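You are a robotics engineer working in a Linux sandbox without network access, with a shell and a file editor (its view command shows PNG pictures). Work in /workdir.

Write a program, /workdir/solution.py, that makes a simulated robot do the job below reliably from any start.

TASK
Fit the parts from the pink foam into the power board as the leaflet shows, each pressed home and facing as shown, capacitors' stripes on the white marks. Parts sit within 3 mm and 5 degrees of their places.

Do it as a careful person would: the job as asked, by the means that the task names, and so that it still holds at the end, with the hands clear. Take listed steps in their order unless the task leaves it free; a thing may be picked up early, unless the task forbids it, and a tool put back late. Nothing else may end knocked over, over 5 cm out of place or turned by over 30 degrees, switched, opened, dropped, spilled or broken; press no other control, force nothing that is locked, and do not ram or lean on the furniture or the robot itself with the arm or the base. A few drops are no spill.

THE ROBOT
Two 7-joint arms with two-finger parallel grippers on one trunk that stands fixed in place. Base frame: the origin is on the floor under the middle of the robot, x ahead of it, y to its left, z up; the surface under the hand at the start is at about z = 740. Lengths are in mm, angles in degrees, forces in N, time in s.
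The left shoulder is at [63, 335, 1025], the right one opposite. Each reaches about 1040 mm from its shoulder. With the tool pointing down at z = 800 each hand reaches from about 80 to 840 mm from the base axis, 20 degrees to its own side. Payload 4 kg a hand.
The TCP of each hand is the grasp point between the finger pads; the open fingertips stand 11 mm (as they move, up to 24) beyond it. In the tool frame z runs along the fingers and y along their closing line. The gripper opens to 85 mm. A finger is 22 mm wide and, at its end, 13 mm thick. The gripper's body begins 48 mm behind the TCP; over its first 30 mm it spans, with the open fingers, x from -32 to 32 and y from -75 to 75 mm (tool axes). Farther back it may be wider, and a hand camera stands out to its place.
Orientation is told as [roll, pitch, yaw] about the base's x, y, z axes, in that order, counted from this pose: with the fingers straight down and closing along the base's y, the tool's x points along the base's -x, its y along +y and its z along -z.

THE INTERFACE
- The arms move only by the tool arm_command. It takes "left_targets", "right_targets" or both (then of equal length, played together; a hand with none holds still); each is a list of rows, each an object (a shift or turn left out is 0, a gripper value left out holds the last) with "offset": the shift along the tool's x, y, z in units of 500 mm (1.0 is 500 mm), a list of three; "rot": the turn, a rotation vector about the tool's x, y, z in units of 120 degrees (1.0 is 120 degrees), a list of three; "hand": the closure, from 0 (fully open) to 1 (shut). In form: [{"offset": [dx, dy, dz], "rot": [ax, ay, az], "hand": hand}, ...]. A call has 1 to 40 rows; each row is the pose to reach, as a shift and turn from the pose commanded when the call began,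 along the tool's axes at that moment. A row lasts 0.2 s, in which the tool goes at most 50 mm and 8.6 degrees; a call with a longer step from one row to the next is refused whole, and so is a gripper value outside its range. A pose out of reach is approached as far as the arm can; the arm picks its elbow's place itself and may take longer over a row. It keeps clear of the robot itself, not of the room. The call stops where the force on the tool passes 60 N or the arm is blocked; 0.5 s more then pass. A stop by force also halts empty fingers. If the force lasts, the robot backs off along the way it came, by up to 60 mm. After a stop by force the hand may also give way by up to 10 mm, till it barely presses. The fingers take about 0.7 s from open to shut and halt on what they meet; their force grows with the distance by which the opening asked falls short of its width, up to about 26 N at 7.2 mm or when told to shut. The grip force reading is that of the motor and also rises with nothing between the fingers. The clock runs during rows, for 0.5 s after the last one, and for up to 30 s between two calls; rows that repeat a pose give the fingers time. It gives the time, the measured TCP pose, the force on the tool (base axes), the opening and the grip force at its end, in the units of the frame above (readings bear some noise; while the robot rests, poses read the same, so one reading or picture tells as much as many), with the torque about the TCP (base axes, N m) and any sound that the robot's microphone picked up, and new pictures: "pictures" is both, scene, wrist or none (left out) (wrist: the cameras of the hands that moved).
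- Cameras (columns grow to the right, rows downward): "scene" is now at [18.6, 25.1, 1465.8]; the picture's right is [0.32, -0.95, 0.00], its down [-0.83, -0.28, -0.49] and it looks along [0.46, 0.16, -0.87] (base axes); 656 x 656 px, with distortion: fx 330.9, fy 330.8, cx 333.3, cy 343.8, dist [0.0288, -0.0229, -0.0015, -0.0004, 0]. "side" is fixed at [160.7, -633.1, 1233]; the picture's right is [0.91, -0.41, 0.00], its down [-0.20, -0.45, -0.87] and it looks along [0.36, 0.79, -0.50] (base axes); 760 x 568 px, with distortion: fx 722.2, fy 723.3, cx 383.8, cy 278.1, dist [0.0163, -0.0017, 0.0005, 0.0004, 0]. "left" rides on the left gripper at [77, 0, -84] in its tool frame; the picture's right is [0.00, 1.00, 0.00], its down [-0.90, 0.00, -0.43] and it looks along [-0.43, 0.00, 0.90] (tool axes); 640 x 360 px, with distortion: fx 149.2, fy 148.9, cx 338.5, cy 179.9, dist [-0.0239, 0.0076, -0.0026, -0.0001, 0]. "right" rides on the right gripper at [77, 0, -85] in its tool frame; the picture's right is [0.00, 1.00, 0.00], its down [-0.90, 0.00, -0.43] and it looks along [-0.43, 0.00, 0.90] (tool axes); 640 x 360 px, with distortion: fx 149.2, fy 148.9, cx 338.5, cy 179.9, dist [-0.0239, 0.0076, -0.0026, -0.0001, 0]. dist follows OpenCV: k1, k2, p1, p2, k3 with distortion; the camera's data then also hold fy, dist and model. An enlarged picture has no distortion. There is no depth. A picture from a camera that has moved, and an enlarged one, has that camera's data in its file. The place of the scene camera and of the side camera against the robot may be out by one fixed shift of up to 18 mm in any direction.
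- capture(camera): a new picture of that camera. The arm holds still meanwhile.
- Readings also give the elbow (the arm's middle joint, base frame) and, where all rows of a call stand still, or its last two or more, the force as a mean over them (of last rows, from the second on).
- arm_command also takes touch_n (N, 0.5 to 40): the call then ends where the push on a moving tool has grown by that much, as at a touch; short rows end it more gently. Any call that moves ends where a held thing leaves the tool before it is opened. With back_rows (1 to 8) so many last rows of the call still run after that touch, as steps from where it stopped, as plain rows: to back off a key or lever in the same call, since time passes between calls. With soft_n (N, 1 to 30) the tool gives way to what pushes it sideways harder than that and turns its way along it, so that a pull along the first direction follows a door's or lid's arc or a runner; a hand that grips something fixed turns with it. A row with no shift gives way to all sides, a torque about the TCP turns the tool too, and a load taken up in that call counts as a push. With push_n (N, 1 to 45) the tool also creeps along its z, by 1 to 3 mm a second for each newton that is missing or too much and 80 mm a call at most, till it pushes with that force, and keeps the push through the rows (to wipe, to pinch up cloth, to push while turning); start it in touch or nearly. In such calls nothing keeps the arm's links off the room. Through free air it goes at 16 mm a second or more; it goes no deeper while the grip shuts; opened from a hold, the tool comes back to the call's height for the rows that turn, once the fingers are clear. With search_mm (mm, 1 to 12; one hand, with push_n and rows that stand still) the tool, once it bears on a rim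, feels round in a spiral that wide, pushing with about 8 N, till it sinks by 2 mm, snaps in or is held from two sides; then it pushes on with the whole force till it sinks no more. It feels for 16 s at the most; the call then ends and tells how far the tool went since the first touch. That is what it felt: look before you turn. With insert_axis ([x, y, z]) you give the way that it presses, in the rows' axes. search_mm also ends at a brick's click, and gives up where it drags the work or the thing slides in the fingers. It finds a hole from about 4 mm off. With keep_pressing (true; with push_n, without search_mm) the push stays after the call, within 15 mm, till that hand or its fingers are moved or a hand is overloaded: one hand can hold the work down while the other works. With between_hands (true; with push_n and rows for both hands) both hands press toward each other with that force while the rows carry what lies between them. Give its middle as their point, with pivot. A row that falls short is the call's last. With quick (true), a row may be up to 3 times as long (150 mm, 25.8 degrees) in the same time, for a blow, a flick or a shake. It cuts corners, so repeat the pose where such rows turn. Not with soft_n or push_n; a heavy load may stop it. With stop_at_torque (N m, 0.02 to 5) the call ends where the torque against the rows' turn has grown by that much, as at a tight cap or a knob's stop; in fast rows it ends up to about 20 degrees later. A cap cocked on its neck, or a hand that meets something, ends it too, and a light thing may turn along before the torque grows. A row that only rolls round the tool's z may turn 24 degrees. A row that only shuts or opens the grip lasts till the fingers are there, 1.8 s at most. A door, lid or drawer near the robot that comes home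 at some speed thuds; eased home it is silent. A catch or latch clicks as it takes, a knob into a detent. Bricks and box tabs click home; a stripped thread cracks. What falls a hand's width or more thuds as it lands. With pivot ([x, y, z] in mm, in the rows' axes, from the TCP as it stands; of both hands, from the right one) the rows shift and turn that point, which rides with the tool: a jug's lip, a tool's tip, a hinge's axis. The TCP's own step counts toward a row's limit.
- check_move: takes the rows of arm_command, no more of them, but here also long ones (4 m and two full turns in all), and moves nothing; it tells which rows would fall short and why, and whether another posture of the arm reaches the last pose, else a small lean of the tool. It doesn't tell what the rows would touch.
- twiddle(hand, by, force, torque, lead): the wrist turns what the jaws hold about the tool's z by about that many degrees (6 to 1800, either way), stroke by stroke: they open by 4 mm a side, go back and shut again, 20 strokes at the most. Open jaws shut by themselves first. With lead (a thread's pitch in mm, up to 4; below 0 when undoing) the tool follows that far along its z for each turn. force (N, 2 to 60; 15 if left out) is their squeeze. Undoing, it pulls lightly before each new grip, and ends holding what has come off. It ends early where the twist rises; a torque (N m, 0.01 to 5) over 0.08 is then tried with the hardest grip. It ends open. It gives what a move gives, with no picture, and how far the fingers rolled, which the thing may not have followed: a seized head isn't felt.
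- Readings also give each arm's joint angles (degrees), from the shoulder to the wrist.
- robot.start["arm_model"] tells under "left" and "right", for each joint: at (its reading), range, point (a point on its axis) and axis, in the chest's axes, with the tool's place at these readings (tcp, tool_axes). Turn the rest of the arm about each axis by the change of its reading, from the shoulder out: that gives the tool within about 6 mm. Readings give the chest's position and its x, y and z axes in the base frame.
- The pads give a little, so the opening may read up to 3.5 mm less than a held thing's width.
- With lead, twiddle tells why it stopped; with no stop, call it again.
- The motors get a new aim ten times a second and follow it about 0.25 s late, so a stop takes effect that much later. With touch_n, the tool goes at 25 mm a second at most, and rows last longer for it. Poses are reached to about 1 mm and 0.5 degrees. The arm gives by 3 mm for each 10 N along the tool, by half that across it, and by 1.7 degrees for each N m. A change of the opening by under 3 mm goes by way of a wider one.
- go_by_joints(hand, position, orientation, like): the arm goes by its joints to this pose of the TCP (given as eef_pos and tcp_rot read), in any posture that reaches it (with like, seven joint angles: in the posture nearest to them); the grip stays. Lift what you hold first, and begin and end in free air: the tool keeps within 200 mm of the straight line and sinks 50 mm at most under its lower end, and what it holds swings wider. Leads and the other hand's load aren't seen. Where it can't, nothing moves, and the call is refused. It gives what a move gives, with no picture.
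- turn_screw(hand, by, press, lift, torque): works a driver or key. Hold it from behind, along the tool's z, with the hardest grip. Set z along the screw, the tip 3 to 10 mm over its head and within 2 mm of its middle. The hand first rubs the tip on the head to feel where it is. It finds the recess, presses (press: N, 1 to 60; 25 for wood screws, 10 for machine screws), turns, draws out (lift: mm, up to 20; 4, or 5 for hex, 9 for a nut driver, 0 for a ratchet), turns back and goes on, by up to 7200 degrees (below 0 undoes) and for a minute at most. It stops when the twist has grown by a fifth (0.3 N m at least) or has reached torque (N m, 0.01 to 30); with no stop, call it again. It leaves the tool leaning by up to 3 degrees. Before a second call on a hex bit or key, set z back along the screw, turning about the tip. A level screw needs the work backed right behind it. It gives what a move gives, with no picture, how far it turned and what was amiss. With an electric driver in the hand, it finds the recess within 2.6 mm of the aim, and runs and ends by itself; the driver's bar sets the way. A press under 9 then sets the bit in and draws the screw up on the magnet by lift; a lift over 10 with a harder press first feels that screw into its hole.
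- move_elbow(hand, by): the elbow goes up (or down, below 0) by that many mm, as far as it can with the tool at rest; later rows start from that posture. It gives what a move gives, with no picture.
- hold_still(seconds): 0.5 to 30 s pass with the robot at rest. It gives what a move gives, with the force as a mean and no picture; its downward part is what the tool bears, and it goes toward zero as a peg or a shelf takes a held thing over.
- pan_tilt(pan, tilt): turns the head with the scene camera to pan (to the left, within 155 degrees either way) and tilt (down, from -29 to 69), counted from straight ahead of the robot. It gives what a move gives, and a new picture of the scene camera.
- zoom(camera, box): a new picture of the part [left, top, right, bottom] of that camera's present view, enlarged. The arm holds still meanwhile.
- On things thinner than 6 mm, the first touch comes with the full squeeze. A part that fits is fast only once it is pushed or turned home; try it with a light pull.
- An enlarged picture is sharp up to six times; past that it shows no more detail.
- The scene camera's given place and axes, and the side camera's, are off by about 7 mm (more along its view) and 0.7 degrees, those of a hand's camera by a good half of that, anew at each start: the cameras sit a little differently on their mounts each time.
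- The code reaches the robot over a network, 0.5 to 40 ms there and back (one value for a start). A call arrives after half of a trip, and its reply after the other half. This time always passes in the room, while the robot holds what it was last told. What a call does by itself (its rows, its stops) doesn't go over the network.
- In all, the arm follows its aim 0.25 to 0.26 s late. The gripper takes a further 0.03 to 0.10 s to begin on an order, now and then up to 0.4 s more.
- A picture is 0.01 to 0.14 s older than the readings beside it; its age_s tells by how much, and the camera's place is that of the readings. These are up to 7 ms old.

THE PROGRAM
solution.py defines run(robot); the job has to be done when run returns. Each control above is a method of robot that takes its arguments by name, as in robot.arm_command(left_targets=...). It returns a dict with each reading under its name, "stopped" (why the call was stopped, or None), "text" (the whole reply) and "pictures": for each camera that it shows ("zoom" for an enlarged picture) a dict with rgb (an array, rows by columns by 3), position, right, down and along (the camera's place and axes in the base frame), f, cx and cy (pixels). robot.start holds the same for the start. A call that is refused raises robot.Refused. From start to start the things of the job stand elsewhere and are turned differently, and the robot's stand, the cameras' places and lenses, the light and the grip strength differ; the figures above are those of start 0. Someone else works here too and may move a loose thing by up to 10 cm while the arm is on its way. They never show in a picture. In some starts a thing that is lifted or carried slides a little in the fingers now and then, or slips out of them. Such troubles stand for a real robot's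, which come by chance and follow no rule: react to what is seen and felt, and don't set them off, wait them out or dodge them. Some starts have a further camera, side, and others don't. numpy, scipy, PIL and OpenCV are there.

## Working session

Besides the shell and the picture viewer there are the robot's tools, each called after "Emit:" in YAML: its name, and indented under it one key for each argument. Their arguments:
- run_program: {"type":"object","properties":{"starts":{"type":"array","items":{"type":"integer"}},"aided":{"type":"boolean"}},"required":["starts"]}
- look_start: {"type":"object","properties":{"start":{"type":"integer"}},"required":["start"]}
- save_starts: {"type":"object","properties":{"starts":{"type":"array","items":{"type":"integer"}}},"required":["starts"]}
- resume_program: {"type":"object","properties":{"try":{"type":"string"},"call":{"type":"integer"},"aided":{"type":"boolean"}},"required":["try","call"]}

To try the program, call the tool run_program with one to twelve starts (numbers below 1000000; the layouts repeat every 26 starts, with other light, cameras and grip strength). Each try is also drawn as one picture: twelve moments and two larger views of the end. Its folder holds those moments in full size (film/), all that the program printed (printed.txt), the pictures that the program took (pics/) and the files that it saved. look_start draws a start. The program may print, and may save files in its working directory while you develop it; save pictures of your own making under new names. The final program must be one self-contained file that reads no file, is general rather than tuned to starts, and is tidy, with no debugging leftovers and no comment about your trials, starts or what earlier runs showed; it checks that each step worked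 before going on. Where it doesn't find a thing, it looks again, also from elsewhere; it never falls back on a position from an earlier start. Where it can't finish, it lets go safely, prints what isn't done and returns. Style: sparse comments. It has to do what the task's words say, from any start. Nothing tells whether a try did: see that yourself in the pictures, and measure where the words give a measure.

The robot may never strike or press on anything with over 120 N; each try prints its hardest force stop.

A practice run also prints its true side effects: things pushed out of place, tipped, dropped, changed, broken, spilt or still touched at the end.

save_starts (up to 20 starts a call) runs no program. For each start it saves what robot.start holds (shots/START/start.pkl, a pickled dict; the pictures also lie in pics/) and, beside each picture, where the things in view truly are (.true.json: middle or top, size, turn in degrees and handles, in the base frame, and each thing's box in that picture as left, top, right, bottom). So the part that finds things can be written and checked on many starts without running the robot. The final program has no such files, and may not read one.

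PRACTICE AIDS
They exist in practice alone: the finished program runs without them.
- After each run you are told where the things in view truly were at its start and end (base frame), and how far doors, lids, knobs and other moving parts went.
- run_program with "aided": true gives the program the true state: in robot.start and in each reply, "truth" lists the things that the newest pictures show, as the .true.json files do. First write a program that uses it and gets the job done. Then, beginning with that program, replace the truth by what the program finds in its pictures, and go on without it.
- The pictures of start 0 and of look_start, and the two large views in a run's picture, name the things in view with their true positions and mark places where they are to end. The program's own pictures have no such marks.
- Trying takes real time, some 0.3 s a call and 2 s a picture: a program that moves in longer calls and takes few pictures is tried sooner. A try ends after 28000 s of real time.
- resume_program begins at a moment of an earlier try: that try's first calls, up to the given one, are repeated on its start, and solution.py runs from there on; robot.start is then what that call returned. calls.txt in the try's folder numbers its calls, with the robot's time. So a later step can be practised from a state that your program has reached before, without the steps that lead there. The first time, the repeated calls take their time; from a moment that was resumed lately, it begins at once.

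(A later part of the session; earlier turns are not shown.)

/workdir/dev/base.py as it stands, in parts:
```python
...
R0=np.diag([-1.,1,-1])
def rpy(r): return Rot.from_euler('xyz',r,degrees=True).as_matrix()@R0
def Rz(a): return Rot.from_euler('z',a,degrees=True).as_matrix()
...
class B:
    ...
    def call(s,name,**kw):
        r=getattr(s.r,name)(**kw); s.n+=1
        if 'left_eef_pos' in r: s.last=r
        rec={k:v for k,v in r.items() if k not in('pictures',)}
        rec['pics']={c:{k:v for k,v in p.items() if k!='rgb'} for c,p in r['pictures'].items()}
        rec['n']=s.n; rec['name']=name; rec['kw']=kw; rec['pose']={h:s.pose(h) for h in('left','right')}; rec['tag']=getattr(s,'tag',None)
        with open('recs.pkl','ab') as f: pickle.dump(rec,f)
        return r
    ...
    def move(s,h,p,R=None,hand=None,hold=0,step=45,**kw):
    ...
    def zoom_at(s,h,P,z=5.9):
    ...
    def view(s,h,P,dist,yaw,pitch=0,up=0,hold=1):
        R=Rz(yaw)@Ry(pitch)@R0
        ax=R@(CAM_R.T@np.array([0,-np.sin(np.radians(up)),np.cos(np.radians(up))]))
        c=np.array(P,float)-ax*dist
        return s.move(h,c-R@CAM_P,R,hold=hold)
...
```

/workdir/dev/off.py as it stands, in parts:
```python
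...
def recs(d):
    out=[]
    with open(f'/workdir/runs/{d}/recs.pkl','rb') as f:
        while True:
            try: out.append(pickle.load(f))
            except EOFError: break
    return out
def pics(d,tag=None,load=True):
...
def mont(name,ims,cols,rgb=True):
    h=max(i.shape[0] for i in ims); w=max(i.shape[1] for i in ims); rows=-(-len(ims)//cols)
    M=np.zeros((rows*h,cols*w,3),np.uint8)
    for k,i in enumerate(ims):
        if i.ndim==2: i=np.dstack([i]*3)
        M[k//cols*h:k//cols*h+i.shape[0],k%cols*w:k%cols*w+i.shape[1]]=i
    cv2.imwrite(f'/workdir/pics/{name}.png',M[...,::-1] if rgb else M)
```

```bash
cd /workdir/runs; for s in 27 53; do grep -E "^   |left the" 008_start$s/log.txt | cut -c1-150; done; grep -m1 "stopped in row" 008_start27/log.txt | cut -c100-600
```

```text
   offset [0, 6] at [0.06 6.   6.2 ] [ 0.4 -0.1  0.8] []
   offset [0, 3] at [-0.03  1.29  4.8 ] [ 0.3 -1.4 -0.8] []
   offset [0, 2] at [-0.22  3.19  6.8 ] [-0.5 -1.   1.5] []
   offset [0, 1.5] at [-0.53  1.27  5.6 ] [-0.4 -2.3  0. ] []
   offset [0, 1] at [0.38 1.21 4.7 ] [ 0.1 -1.5  0.2] []
   offset [0, -3] at [-0.57 -4.34  6.8 ] [ 0.4 -0.8  1.3] []
   offset [0, -2] at [-0.13 -0.81  6.3 ] [0.1 0.6 1. ] []
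   offset [0, -1.5] at [ 0.25 -0.49  5.9 ] [-0.1  0.3 -0.6] []
   offset [0, -1] at [-0.15 -0.51  6.  ] [-0.8  0.3 -1. ] []
   offset [3, 0] at [2.11 0.59 7.3 ] [ 0.2 -0.8  0.8] []
   offset [2, 0] at [0.93 0.04 6.6 ] [-0.2 -0.3  0.4] []
   offset [1.5, 0] at [1.12 0.15 6.9 ] [-1.6  2.3  0.8] []
   offset [1, 0] at [0.81 0.43 6.3 ] [0.4 3.5 0.7] []
   offset [-3, 0] at [-2.66 -0.33  7.3 ] [-0.1  0.4  1.1] []
   offset [-2, 0] at [-1.48  0.23  7.3 ] [-0.6  0.6  0.8] []
   offset [-1.5, 0] at [-1.7  -1.59  7.3 ] [0.9 0.7 0.7] []
   offset [-1, 0] at [-1.5  -1.48  7.4 ] [-0.1 -0.3 -0.2] []
   offset [0, 0] at [0.11 0.4  5.5 ] [-0.2  1.1 -0.1] []
   push 1 [-0.4  0.1  5.5] [-2.8, 0.08, 0.53] []
   push 2 [-0.4  0.   5.3] [-3.89, 0.49, 4.32] []
   push 3 [-0.4  0.   5.3] [-3.81, 0.53, 4.34] []
   push 4 [-0.4 -0.1  4.6] [-4.21, 0.49, 5.37] []
   push 5 [-0.5 -0.2  2.7] [-4.11, -0.22, 4.98] []
   push 6 [-0.2  0.   2.2] [-4.08, -0.66, 5.05] ['heard: snap']
   push 7 [-0.2  0.2  1.2] [-3.84, -0.31, 5.47] []
   push 8 [-0.2  0.2  1.1] [-4.76, -0.48, 8.43] []
   push 9 [-0.2  0.2  1.1] [-5.4, -0.28, 10.22] []
   push 10 [-0.2  0.1  1.1] [-5.71, 1.54, 12.75] []
   push 11 [-0.2  0.1  1.1] [-5.97, 1.79, 14.73] []
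   pull 6 [-0.1  0.1  1. ] [-6.84, 2.4, 17.71] []
   pull 5 [-0.1  0.1  1. ] [-6.09, 1.9, 15.06] []
   pull 4 [-0.1  0.1  1. ] [-5.67, 1.77, 12.97] []
   pull 3 [-0.1  0.1  1. ] [-5.22, 1.21, 10.6] []
   pull 2 [-0.1  0.1  1. ] [-5.03, 1.38, 10.79] []
   pull 1 [-0.1  0.1  1. ] [-4.65, 1.28, 8.91] []
   pull 0 [0.  0.1 1. ] [-5.55, 0.91, 7.02] []
   pull -1 [-0.1  0.1  1.1] [-3.69, 0.62, 4.53] []
   pull -2 [-0.1  0.2  1.1] [-3.23, -1.46, 2.03] []
   pull -3 [0.1 1.2 8.4] [-2.52, -0.41, -0.61] ['heard: pop']
   pull -4 [1.2 0.4 9.6] [-0.2, 0.04, -0.17] []
   pull -5 [ 0.8  0.2 10.4] [0.16, 0.29, -0.34] []
   pull -6 [ 0.9  0.3 11.4] [0.15, -0.23, 0.02] []
   pull -7 [-0.1 -0.7 12.1] [-0.05, 0.03, -0.23] []
   pull -8 [-0.2  0.2 13.1] [0.42, 0.08, -0.26] []
   pull -9 [-0.2  0.2 13.1] [0.13, 0.03, -0.09] []
   pull -10 [ 0.   0.3 15.3] [-0.26, -0.02, 0.01] []
   pull -11 [ 0.9  0.4 16.3] [0.02, 0.1, -0.17] []
   offset [0, 6] at [-0.46  6.28  6.8 ] [0.6 0.7 0.2] []
   offset [0, 3] at [-0.62  3.17  7.  ] [-0.3  0.5  0.2] []
   offset [0, 2] at [-1.02  3.25  7.1 ] [ 0.9  0.4 -0.1] []
   offset [0, 1.5] at [-0.94  1.45  7.2 ] [-0.2  0.7  2.1] []
   offset [0, 1] at [-0.41  0.78  7.1 ] [ 0.1 -0.2  0.3] []
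   offset [0, -3] at [ 0.27 -3.1   7.4 ] [-0.7  1.1  0.7] []
   offset [0, -2] at [-1.14 -2.76  7.3 ] [0.  0.  0.9] []
   offset [0, -1.5] at [ 0.38 -0.99  7.3 ] [-0.   0.6  0.1] []
   offset [0, -1] at [ 0.14 -0.3   5.7 ] [-0.4 -0.9 -1. ] []
   offset [3, 0] at [ 3.54 -0.14  7.5 ] [0.6 0.2 0.5] []
   offset [2, 0] at [1.53 0.06 6.5 ] [-0.9 -0.3  0.5] []
   offset [1.5, 0] at [0.63 0.12 5.6 ] [ 0.  -0.2 -0.6] []
   offset [1, 0] at [1.12 0.15 5.4 ] [-2.7 -0.6 -1.2] []
   offset [-3, 0] at [-2.87 -0.14  7.7 ] [-0.3  0.9 -0.1] []
   offset [-2, 0] at [-1.8   0.61  7.7 ] [-0.   0.5  0.9] []
   offset [-1.5, 0] at [-2.69  0.47  7.7 ] [ 1.  -0.4  0.5] []
   offset [-1, 0] at [-0.18  0.29  7.4 ] [1.2 0.7 0.6] []
   offset [0, 0] at [-0.18  0.29  7.4 ] [0.5 0.4 1.4] []
   push 1 [-0.2 -0.4  7.4] [-2.09, 2.17, 3.14] []
   push 2 [-0.2 -0.3  7.1] [-1.38, 1.26, 4.12] []
   push 3 [-0.2 -0.2  6.8] [-1.74, 1.44, 6.1] []
   push 4 [-0.2  0.1  6.1] [-1.97, 1.84, 5.75] []
   push 5 [-0.1  0.2  5. ] [-1.36, 2.52, 5.61] []
   push 6 [-0.1  0.2  4.6] [-2.07, 2.75, 6.24] []
   push 7 [-0.2  0.3  2.9] [-1.43, 1.71, 5.53] ['heard: snap']
   push 8 [-0.2  0.3  1.8] [-1.55, 2.64, 5.52] []
   push 9 [-0.2  0.4  1.8] [-1.57, 1.47, 6.54] []
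   push 10 [-0.1  0.3  1.8] [-3.56, 3.05, 9.26] []
   push 11 [-0.1  0.3  1.7] [-4.43, 1.96, 11.53] []
   pull 6 [-0.1  0.4  1.8] [-2.41, 0.27, 0.68] []
   pull 5 [0.  0.4 1.8] [-2.55, 0.01, -2.0] []
   pull 4 [0.  0.5 1.9] [-2.09, -0.11, -4.63] []
   pull 3 [0.  0.4 2. ] [-2.64, 1.29, -4.43] []
   pull 2 [0.1 0.4 3.5] [-2.57, 1.62, -5.41] []
   pull 1 [-0.2 -0.3  7.5] [-2.21, 1.67, -3.03] ['heard: pop']
   pull 0 [ 1.  -1.   8.3] [-1.29, 0.59, -0.29] []
   pull -1 [-0.2 -1.1  8.3] [0.33, 0.31, 0.03] []
   pull -2 [ 0.  -1.  10.5] [-0.27, -0.12, -0.17] []
   pull -3 [-0.1 -1.  10.4] [0.0, -0.21, -0.06] []
   pull -4 [ 0.   0.  11.6] [0.26, -0.13, -0.05] []
   pull -5 [ 0.  -0.2 12.6] [0.0, -0.08, 0.0] []
   pull -6 [ 0.2 -0.1 13.5] [-0.09, -0.1, -0.08] []
   pull -7 [-0.1 -0.2 14.4] [-0.13, 0.37, 0.11] []
   pull -8 [ 0.2 -0.1 15.7] [0.06, -0.11, -0.08] []
   pull -9 [ 0.1 -0.1 16.6] [-0.12, -0.07, -0.19] []
   pull -10 [ 1.  -0.1 17.4] [0.24, 0.06, 0.16] []
   pull -11 [ 0.8  0.  18.8] [-0.22, -0.3, 0.07] []
, -0.03, 0.02] w 5.6 30.7 stopped in row 4 (left hand): the force on the tool changed by as much as was asked; the commanded pose now lies on the row's line, as far along as the tool got 21.2 ["stopped in row 4 (left hand): the force on the tool changed by as much as was asked; the commanded pose now lies on the row's line, as far along as the tool got"]
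```

```bash
cd /workdir
python3 - <<'E'
import json,numpy as np
p=json.load(open('/workdir/runs/004_start1/pics/007_zoom.json'))
M=np.array([p['right'],p['down'],p['along']]);c=np.array(p['position'])
for u,v,z in [(70,377,755),(152,163,745),(438,193,750),(578,265,765),(533,379,744),(47,259,751)]:
    d=M.T@[(u-p['cx'])/p['f'],(v-p['cy'])/p['f'],1]; print(np.round(c+d*(z-c[2])/d[2]))
E
```

```text
[383.  18. 755.]
[595. -61. 745.]
[ 545. -303.  750.]
[ 457. -396.  765.]
[ 366. -347.  744.]
[496.  33. 751.]
```

```bash
cd /workdir; cat > solution.py <<'E'
import sys; sys.path.insert(0,'/workdir/dev')
from base import *
def run(robot):
    b=B(robot); h='right'
    b.move('left',[400,420,1000])
    T=[(t['name'],t['centre']) for t in robot.start['truth'][1:]]+[('C1',[374,7,755]),('HS',[586,-72,745]),('HS',[536,-314,750]),('T1',[448,-407,760])]
    for yaw,pitch in ((0,15),(90,0),(180,-10),(270,-10)):
        b.move(h,[450,-150,950],b.cmd[h][1])
        b.move(h,[450,-150,950],Rz(-yaw)@R0)
        for n,c in sorted(T,key=lambda t:t[1][0]//200*1000+t[1][1]):
            if yaw==180 and c[0]>560: continue
            b.tag=f'{n} {yaw} {c}'
            b.view(h,c,185 if n in('T1','C1') else 165,-yaw,pitch,up=0,hold=1)
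            b.zoom_at(h,c,4.5 if n=='T1' else 5.9)
    b.move(h,[450,-150,950],b.cmd[h][1])
    b.move(h,[450,-150,950],Rz(-135)@R0)
    b.move(h,[450,-150,950],R0)
    b.tag='leaflet'
    b.move(h,[600,-180,900],rpy([0,-20,0]),hold=2)
    b.call('capture',camera=h)
    b.zoom_at(h,[672,-205,775],5.9)
    b.move(h,[600,-90,900],rpy([0,-20,0]),hold=2)
    b.zoom_at(h,[672,-90,775],5.0)
E
```

```text
(no output)
```

Emit:
run_program:
  starts: [1]
  aided: true

```text
start 1: the program ran to its end; ended at 90 s after 165 calls; force stops 0; side effects: none; picture: runs/009_start1/film.png
truly, at the start (base frame, mm): bare power board middle [507.0, 209.0, 755.0], turned 87.0 degrees; mains connector middle [531.0, -140.0, 747.0], turned -141.0 degrees; output connector middle [288.0, 83.0, 745.0], turned 129.0 degrees; mains capacitor middle [553.0, -2.0, 745.0], turned 128.0 degrees; mains capacitor middle [278.0, -294.0, 745.0], turned 75.0 degrees; film capacitor middle [358.0, -359.0, 744.0], turned 148.0 degrees; relay middle [464.0, -358.0, 747.0], turned 160.0 degrees; rectifier middle [443.0, -145.0, 760.0], turned -90.0 degrees; electrolytic capacitor middle [264.0, -256.0, 747.0], turned 136.0 degrees; electrolytic capacitor middle [281.0, -77.0, 746.0], turned 62.0 degrees; electrolytic capacitor middle [557.0, -122.0, 748.0], turned 92.0 degrees; electrolytic capacitor middle [290.0, -202.0, 748.0], turned -89.0 degrees; electrolytic capacitor middle [347.0, 90.0, 748.0], turned 46.0 degrees; line choke middle [600.0, -218.0, 749.0], turned -38.0 degrees; line choke middle [272.0, -174.0, 749.0], turned 154.0 degrees; standby transformer middle [487.0, 23.0, 751.0], turned 56.0 degrees
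truly, at the end (base frame, mm): bare power board middle [507.0, 209.0, 755.0], turned 87.0 degrees; mains connector middle [531.0, -140.0, 747.0], turned -141.0 degrees; output connector middle [288.0, 83.0, 745.0], turned 129.0 degrees; mains capacitor middle [553.0, -2.0, 745.0], turned 128.0 degrees; mains capacitor middle [278.0, -294.0, 745.0], turned 75.0 degrees; film capacitor middle [358.0, -359.0, 744.0], turned 148.0 degrees; relay middle [464.0, -358.0, 747.0], turned 160.0 degrees; rectifier middle [443.0, -145.0, 760.0], turned -90.0 degrees; electrolytic capacitor middle [264.0, -256.0, 747.0], turned 136.0 degrees; electrolytic capacitor middle [281.0, -77.0, 746.0], turned 62.0 degrees; electrolytic capacitor middle [557.0, -122.0, 748.0], turned 92.0 degrees; electrolytic capacitor middle [290.0, -202.0, 748.0], turned -89.0 degrees; electrolytic capacitor middle [347.0, 90.0, 748.0], turned 46.0 degrees; line choke middle [600.0, -218.0, 749.0], turned -38.0 degrees; line choke middle [272.0, -174.0, 749.0], turned 154.0 degrees; standby transformer middle [487.0, 23.0, 751.0], turned 56.0 degrees
```

```bash
cd /workdir/dev; grep -c . ../runs/009_start1/log.txt; grep -E "reach|stopped" ../runs/009_start1/log.txt | cut -c1-100 | head -5; python3 -c "
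from off import *
P=pics('009_start1')
def sel(names):
    out=[]
    for n in names:
        q=[p for p in P if p['rec']['tag'].startswith(n[0]) and n[1] in p['rec']['tag']]
        ims=[p['rgb'][30:330,150:490] for p in q]
        out+=ims+[ims[0]*0]*(4-len(ims))
    return out
mont('a',sel([('mains conn',''),('output',''),('mains cap','278'),('film',''),('relay','')]),4)
mont('b',sel([('line','272'),('stand',''),('T1',''),('HS','586'),('C1','')]),4)
mont('c',[p['rgb'] for p in P if p['rec']['tag']=='leaflet'],2)
"
```

```text
88
18 move right 3 [310.2  83.  805.6] err [ 15.5 -15.6   6.3] [ 0.  -0.1  0.1] F [-0.2, 0.1, -1.2] T [
20 move right 2 [369.2  90.  808.6] err [-41.4 -21.6   3.2] [0.1 0.  0.1] F [-0.2, 0.4, -0.5] T [0.0
34 move right 2 [608.2 -72.  805.6] err [-1.8 -2.9  2.4] [ 0.  -0.1  0.1] F [0.2, 0.0, -0.9] T [-0.0
36 move right 2 [575.2  -2.  805.6] err [ 28.2 -68.7   1.6] [ 0.  -0.1  0.6] F [-0.5, 0.2, 0.5] T [0
38 move right 3 [509.2  23.  811.6] err [ 30.4 -34.7  -1.2] [ 0.3 -0.4  0.6] F [1.1, 0.6, 0.5] T [0.
```

View /workdir/pics/a.png

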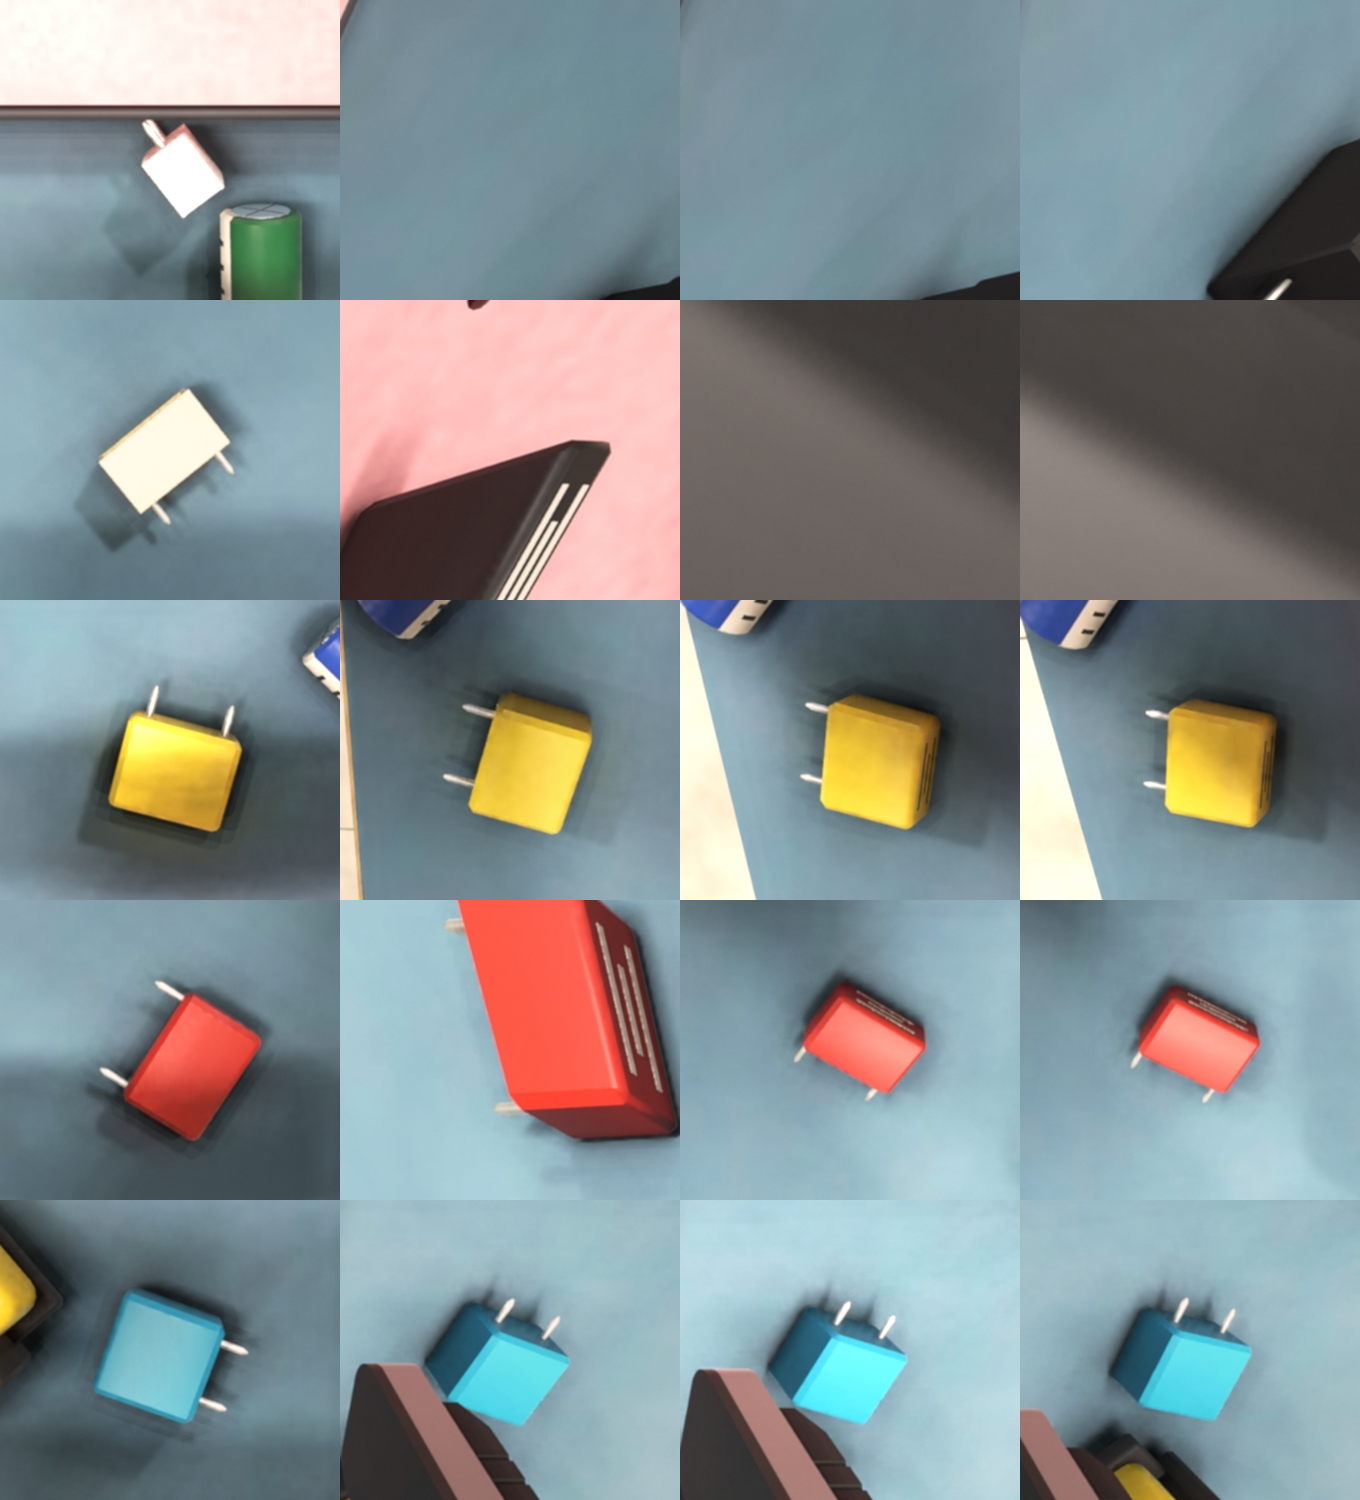

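View /workdir/pics/b.png

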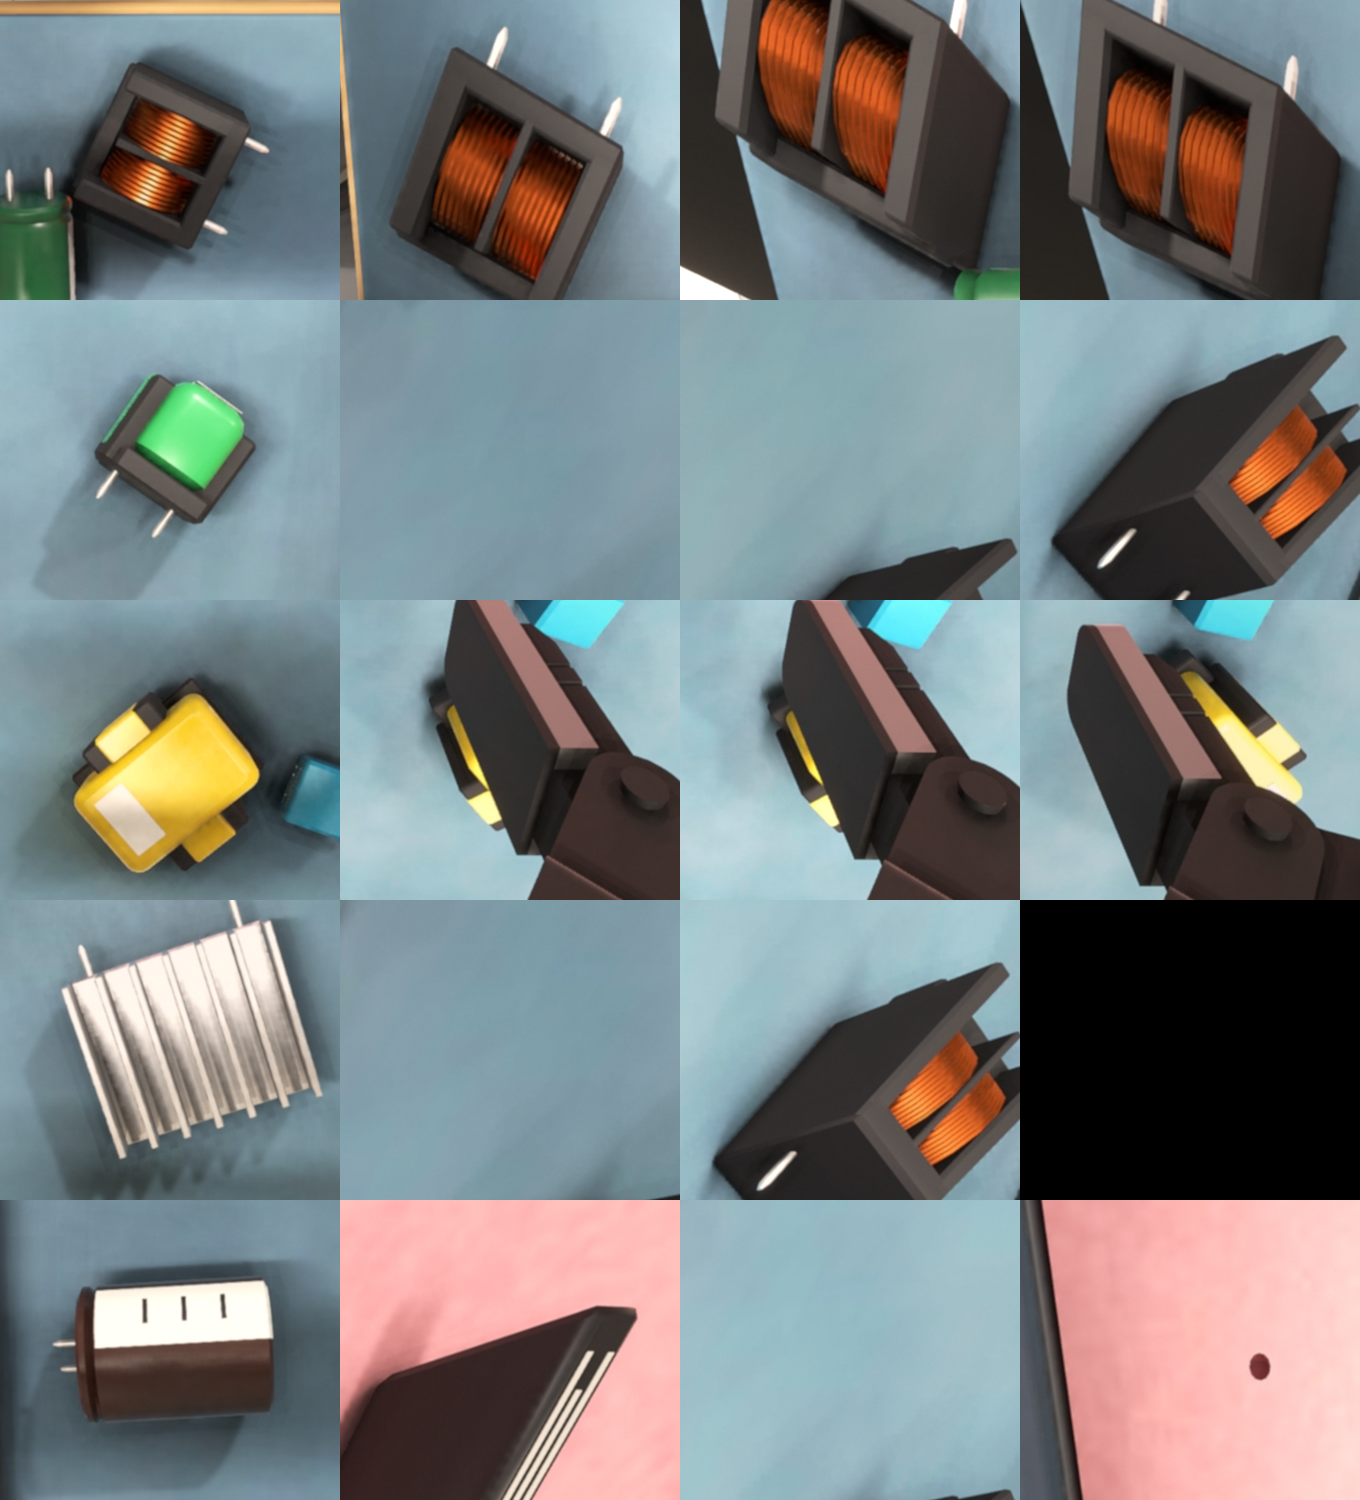

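View /workdir/pics/c.png

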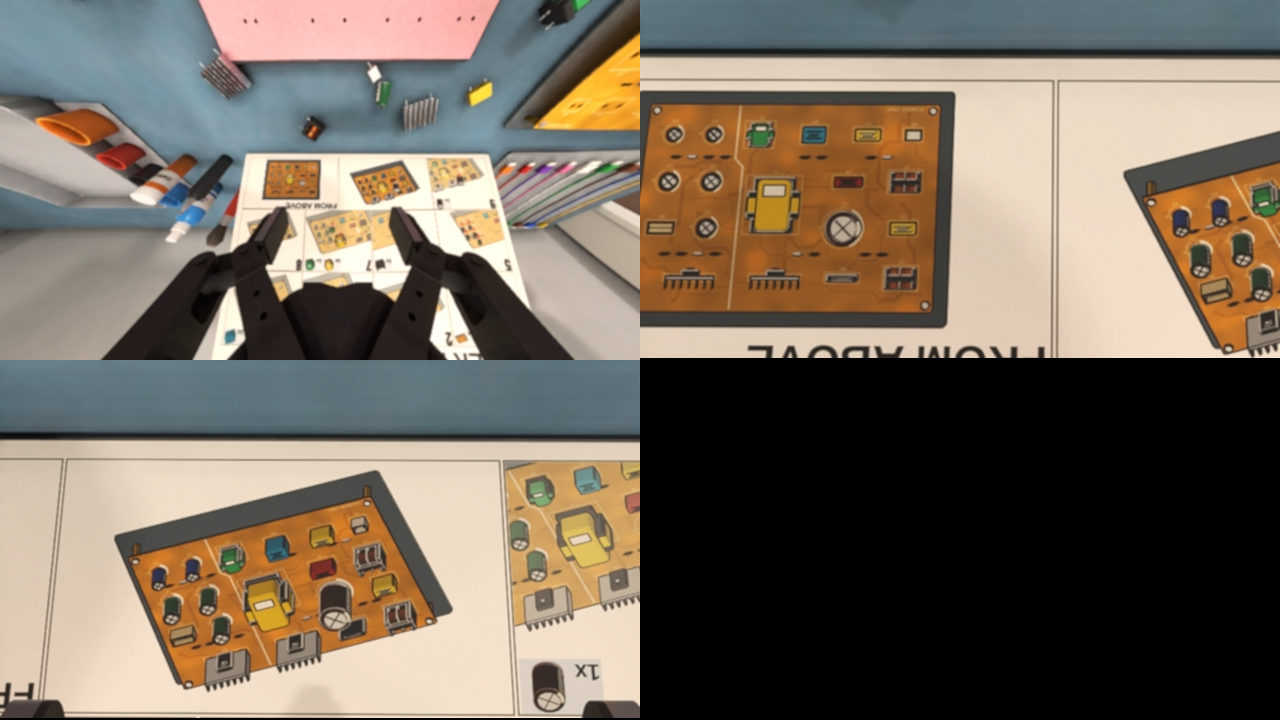

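```bash
cd /workdir; cat > dev/kin0.py <<'E'
from off import *
from base import *
def rodr(k,a):
    K=np.array([[0,-k[2],k[1]],[k[2],0,-k[0]],[-k[1],k[0],0]]); return np.eye(3)+np.sin(a)*K+(1-np.cos(a))*K@K
class Kin:
    def __init__(s,st,h):
        m=st['arm_model'][h]; s.q0=np.array(m['at']); s.pt=np.array(m['point'])+st['chest position']; s.ax=np.array(m['axis']); s.ax/=np.linalg.norm(s.ax,axis=1)[:,None]
        s.tcp=np.array(m['tcp'])+st['chest position']; s.R=np.array(m['tool_axes']).T; s.lim=np.array(m['range'])
    def fk(s,q):
        R=np.eye(3); t=np.zeros(3); P=[];A=[]
        for i in range(7):
            P.append(R@s.pt[i]+t); A.append(R@s.ax[i])
            Q=rodr(s.ax[i],np.radians(q[i]-s.q0[i])); t=t+R@(s.pt[i]-Q@s.pt[i]); R=R@Q
        return R@s.tcp+t,R@s.R,np.array(P),np.array(A)
    def step(s,q,p,R):
        for k in range(4):
            p0,Ra,P,A=s.fk(q); e=np.r_[(p-p0)/300,Rot.from_matrix(R@Ra.T).as_rotvec()]
            J=np.vstack([np.cross(A,p0-P).T/300,A.T]); q=q+np.degrees(J.T@np.linalg.solve(J@J.T+1e-4*np.eye(6),e))
        return q
if __name__=='__main__':
  st=pickle.load(open('/workdir/shots/1/start.pkl','rb'))
  for d,h in (('006_start1','left'),('009_start1','right')):
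    K=Kin(st,h); R=[r for r in recs(d) if r['name']=='arm_command' and h+'_targets' in r['kw']][:18]
    q=np.array(st[h+'_joint angles']); 
    for r in R:
        p0,Ra,_,_=K.fk(q); qa=np.array(r[h+'_joint angles']); p1,Rb,P,_=K.fk(qa)
        w=Rot.from_matrix(Rb@Ra.T).as_rotvec(); qq=q
        for k in range(1,11): qq=K.step(qq,p0+(p1-p0)*k/10,Rot.from_rotvec(w*k/10).as_matrix()@Ra)
        print(np.round(qa).astype(int),np.round(qq-qa).astype(int),'fkerr',np.round(p1-r['pose'][h][0],1),r[h+'_elbow'])
        q=qa
  for s in range(0,26,2):
    st=pickle.load(open(f'/workdir/shots/{s}/start.pkl','rb')); print(s,st['left_joint angles'],st['right_joint angles'])
E
cd dev; python3 kin0.py; python3 - <<'E'
import json,glob,numpy as np
for s in range(26):
    T=json.load(open(f'/workdir/shots/{s}/pics/000_scene.true.json'))['things']
    C=np.array([t['centre'] for t in T[1:]]); r=[t for t in T if t['name']=='rectifier'][0]['centre']
    dr=np.hypot(C[:,0]-63,C[:,1]+335); dl=np.hypot(C[:,0]-63,C[:,1]-335)
    print(s,len(T),(C.min(0)-r)[:2],(C.max(0)-r)[:2],'n right>715:',(dr>715).sum(),'max both',np.minimum(dr,dl).max().round(),end=' | ' if s%2==0 else '\n')
E
```

```text
[ -5  26 -30  96  14  62 151] [0 0 0 0 0 0 0] fkerr [0.8 0.3 0.4] [240.1, 348.6, 1405.6]
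[ -2  46 -27  78  17  71 154] [0 0 0 0 0 0 0] fkerr [-0.2 -0.4  0. ] [361.6, 347.2, 1318.7]
[-11  34 -28  99  19  52 155] [0 0 0 0 0 0 0] fkerr [-0.1 -0.2  0.1] [287.0, 378.0, 1375.6]
[  2  41 -19  84   4  62 116] [0 0 0 0 0 0 0] fkerr [ 0.  -0.6  0.2] [337.8, 324.4, 1345.8]
[-17  32 -16 101 -15  50 103] [ 0  0  1  0 -1  0  0] fkerr [-0.3  0.2 -0.1] [272.1, 401.5, 1378.8]
[ 19  29   8 102  -6  49  37] [-1  0 -1  0  1  0 -1] fkerr [-0.5  0.1 -0.1] [254.9, 266.6, 1392.9]
[ 35  24  22 116 -11  32  -7] [ 0  0  1  0 -1  0  1] fkerr [ 0.5 -0.7  0.3] [203.8, 237.8, 1408.4]
[24 31  2 90  9 64 63] [ 0  0 -1  0  0  0  0] fkerr [0.6 0.2 0.6] [255.9, 246.7, 1385.1]
[  2  61 -24  50  13  95 160] [0 0 0 0 0 0 0] fkerr [-0.3  0.5 -0.2] [428.2, 323.2, 1231.8]
[  5  46 -26  78  12  73 148] [0 0 0 0 0 0 0] fkerr [ 0.2 -0.8  0.3] [363.9, 304.4, 1318.0]
[ -8  43 -25  84  14  71 161] [ 0  0 -1  0  0  0  0] fkerr [ 0.3 -0.3  0.5] [340.4, 376.9, 1335.5]
[  7  54 -25  61  14  82 152] [ 0  0  1  0 -1  0  0] fkerr [0.3 0.  0.2] [394.8, 297.0, 1272.3]
[ -6  50 -24  69  15  79 163] [ 0  0 -1  0  1  0 -1] fkerr [-0.2 -0.2  0.4] [378.2, 369.5, 1298.5]
[  9  62 -23  42  15  92 156] [ 0  0  1  0 -1  0  0] fkerr [-0.1 -0.3 -0.4] [428.0, 280.1, 1222.0]
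[ -4  58 -23  51  17  88 166] [0 0 0 0 0 0 0] fkerr [ 0.  -0.2 -0.4] [414.7, 359.9, 1248.4]
[-58  16 -57 105  14  67 176] [20 -5 27  1 -9 -1 10] fkerr [0.5 0.  0. ] [110.5, 427.1, 1430.1]
[  72   41   80  100  -42   76 -163] [0 0 0 0 0 0 0] fkerr [-0.2 -0.3  0.3] [158.0, -66.2, 1337.2]
[  72   41   80  100  -42   76 -163] [0 0 0 0 0 0 0] fkerr [-0.1  0.   0.3] [156.2, -67.5, 1340.9]
[  36   50   65  116  -44   63 -127] [0 0 1 0 0 0 0] fkerr [ 0.  -0.6  0.1] [329.0, -144.3, 1289.6]
[  52   46   68  131  -47   57 -130] [ 0  0 -1  0  0  0  0] fkerr [ 0.6 -0.3  0. ] [253.9, -97.5, 1315.8]
[  60   45   68  132  -48   58 -136] [0 0 0 0 0 0 0] fkerr [-0.2  0.2  0.1] [221.1, -74.5, 1315.8]
[  65   47   67  124  -49   64 -147] [0 0 0 0 0 0 0] fkerr [-0.  -0.3  0.1] [199.5, -48.9, 1307.9]
[  71   47   67  125  -50   64 -151] [0 0 0 0 0 0 0] fkerr [-0.6 -0.5 -0.4] [170.5, -39.7, 1308.3]
[  79   51   64  114  -54   70 -166] [0 0 0 0 0 0 0] fkerr [-0.3 -0.2 -0.2] [134.4, -10.1, 1283.1]
[  75   63   74   87  -60   92 -176] [ -3  -6 -11   0   7  -8  -5] fkerr [ 0.2 -0.3 -0.2] [169.4, 31.5, 1213.8]
[  87   86  102   90  -84  117 -175] [ -2 -21 -30   0  21 -28  -7] fkerr [-0.6  0.  -0.4] [99.8, 87.4, 1049.7]
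[  86   86  102   89  -85  117 -176] [0 0 0 0 0 0 0] fkerr [ 0.1 -0.5 -0.3] [100.5, 88.3, 1048.9]
[  32   70   90   96  -57   95 -117] [-1 10 12  0 -7 11  6] fkerr [-0.1  0.1 -0.4] [400.8, -127.6, 1159.6]
[  37   74   87   94  -62   95 -124] [0 0 0 0 0 0 0] fkerr [-0.2 -0.1 -0.1] [390.3, -95.2, 1132.5]
[  34   76   85   76  -65  100 -138] [0 0 0 0 0 0 0] fkerr [0.4 0.  0.2] [404.4, -107.2, 1122.7]
[  59   73   88   90  -66  101 -149] [0 0 0 0 0 0 0] fkerr [ 0.3 -0.3  0.2] [274.0, 13.1, 1141.7]
[  48   76   84   70  -70  103 -159] [0 0 0 0 0 0 0] fkerr [-0.2 -0.   0.1] [340.3, -28.6, 1120.4]
[  45   77   83   60  -72  105 -165] [ 0  0 -1  0  0  0  0] fkerr [ 0.4 -0.1 -0.2] [357.8, -43.7, 1110.9]
[  43   84   96   47  -88  113 -176] [  0  -5 -14   0  13  -7  -1] fkerr [ 0.1 -0.5 -0.4] [375.1, -53.9, 1064.8]
0 [29.2, 24.4, 52.5, 82.8, -19.3, 82.2, -156.6] [43.2, 22.7, -3.4, 89.3, 1.4, 68.0, 133.1]
2 [8.7, 19.8, -29.3, 77.3, 9.6, 85.3, 142.6] [-33.9, 34.4, -78.2, 81.3, 33.6, 90.6, 138.5]
4 [-10.2, 24.1, -34.0, 87.7, 13.8, 72.4, 154.2] [-6.3, 19.7, -43.7, 87.7, 13.8, 78.1, 141.4]
6 [1.5, 14.7, -28.2, 89.0, 7.1, 78.1, 149.6] [-1.1, 33.0, -40.2, 75.4, 20.9, 78.8, 141.7]
8 [-6.7, 28.1, -40.2, 77.1, 18.0, 81.1, 147.1] [-10.0, 17.0, -45.7, 83.1, 12.1, 85.0, 144.5]
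10 [17.8, 22.9, -21.9, 76.9, 8.4, 81.8, 140.6] [28.1, 30.3, 55.6, 81.5, -24.9, 81.0, -152.4]
12 [-9.9, 24.6, -38.3, 78.9, 15.1, 81.6, 151.9] [1.1, 22.2, -39.5, 84.5, 14.2, 78.3, 138.7]
14 [-2.2, 33.5, -40.5, 78.6, 21.8, 75.7, 141.1] [-19.9, 19.0, -58.4, 85.2, 16.2, 84.7, 141.4]
16 [-11.0, 26.6, -37.2, 89.2, 16.8, 69.8, 150.9] [-33.5, 33.3, -73.6, 85.2, 31.9, 85.1, 139.9]
18 [-7.5, 18.8, -25.3, 84.2, 8.1, 78.8, 161.8] [-20.9, 31.6, -55.6, 87.9, 26.6, 74.6, 142.2]
20 [-3.1, 27.3, -30.2, 85.7, 14.1, 70.8, 151.0] [-3.2, 31.1, -39.3, 77.8, 19.6, 77.9, 144.0]
22 [-2.9, 17.6, -39.2, 80.9, 11.1, 85.4, 144.1] [-24.4, 33.7, -64.0, 85.3, 30.5, 79.9, 138.9]
24 [41.3, 21.2, -4.5, 89.9, 1.7, 69.0, 133.8] [23.5, 30.3, 55.6, 85.9, -25.3, 77.1, -145.9]
0 16 [-177. -209.] [150. 172.] n right>715: 0 max both 603.0 | 1 16 [-179. -214.] [157. 235.] n right>715: 0 max both 592.0
2 16 [-177. -259.] [158. 147.] n right>715: 0 max both 628.0 | 3 16 [-159. -264.] [178. 185.] n right>715: 0 max both 619.0
4 16 [-176. -190.] [156. 208.] n right>715: 0 max both 640.0 | 5 16 [-169. -235.] [168. 209.] n right>715: 0 max both 592.0
6 16 [-159. -236.] [145. 153.] n right>715: 0 max both 525.0 | 7 16 [-173. -219.] [157. 190.] n right>715: 0 max both 563.0
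8 16 [-171. -252.] [145. 141.] n right>715: 0 max both 544.0 | 9 16 [-171. -264.] [132. 180.] n right>715: 2 max both 759.0
10 16 [-167. -249.] [142. 187.] n right>715: 0 max both 556.0 | 11 16 [-164. -214.] [152. 155.] n right>715: 0 max both 567.0
12 16 [-183. -240.] [148. 191.] n right>715: 0 max both 631.0 | 13 16 [-177. -226.] [146. 240.] n right>715: 1 max both 594.0
14 16 [-171. -247.] [126. 111.] n right>715: 0 max both 629.0 | 15 16 [-160. -209.] [197. 187.] n right>715: 2 max both 685.0
16 16 [-178. -242.] [149. 153.] n right>715: 2 max both 749.0 | 17 16 [-181. -203.] [146. 190.] n right>715: 0 max both 607.0
18 16 [-187. -239.] [165. 264.] n right>715: 1 max both 586.0 | 19 16 [-160. -253.] [198. 329.] n right>715: 2 max both 746.0
20 16 [-166. -185.] [171. 316.] n right>715: 1 max both 631.0 | 21 16 [-174. -222.] [143. 166.] n right>715: 0 max both 563.0
22 16 [-171. -222.] [162. 148.] n right>715: 0 max both 674.0 | 23 16 [-156. -275.] [157. 149.] n right>715: 0 max both 625.0
24 16 [-180. -214.] [155. 285.] n right>715: 0 max both 588.0 | 25 16 [-179. -275.] [140. 190.] n right>715: 0 max both 607.0
```

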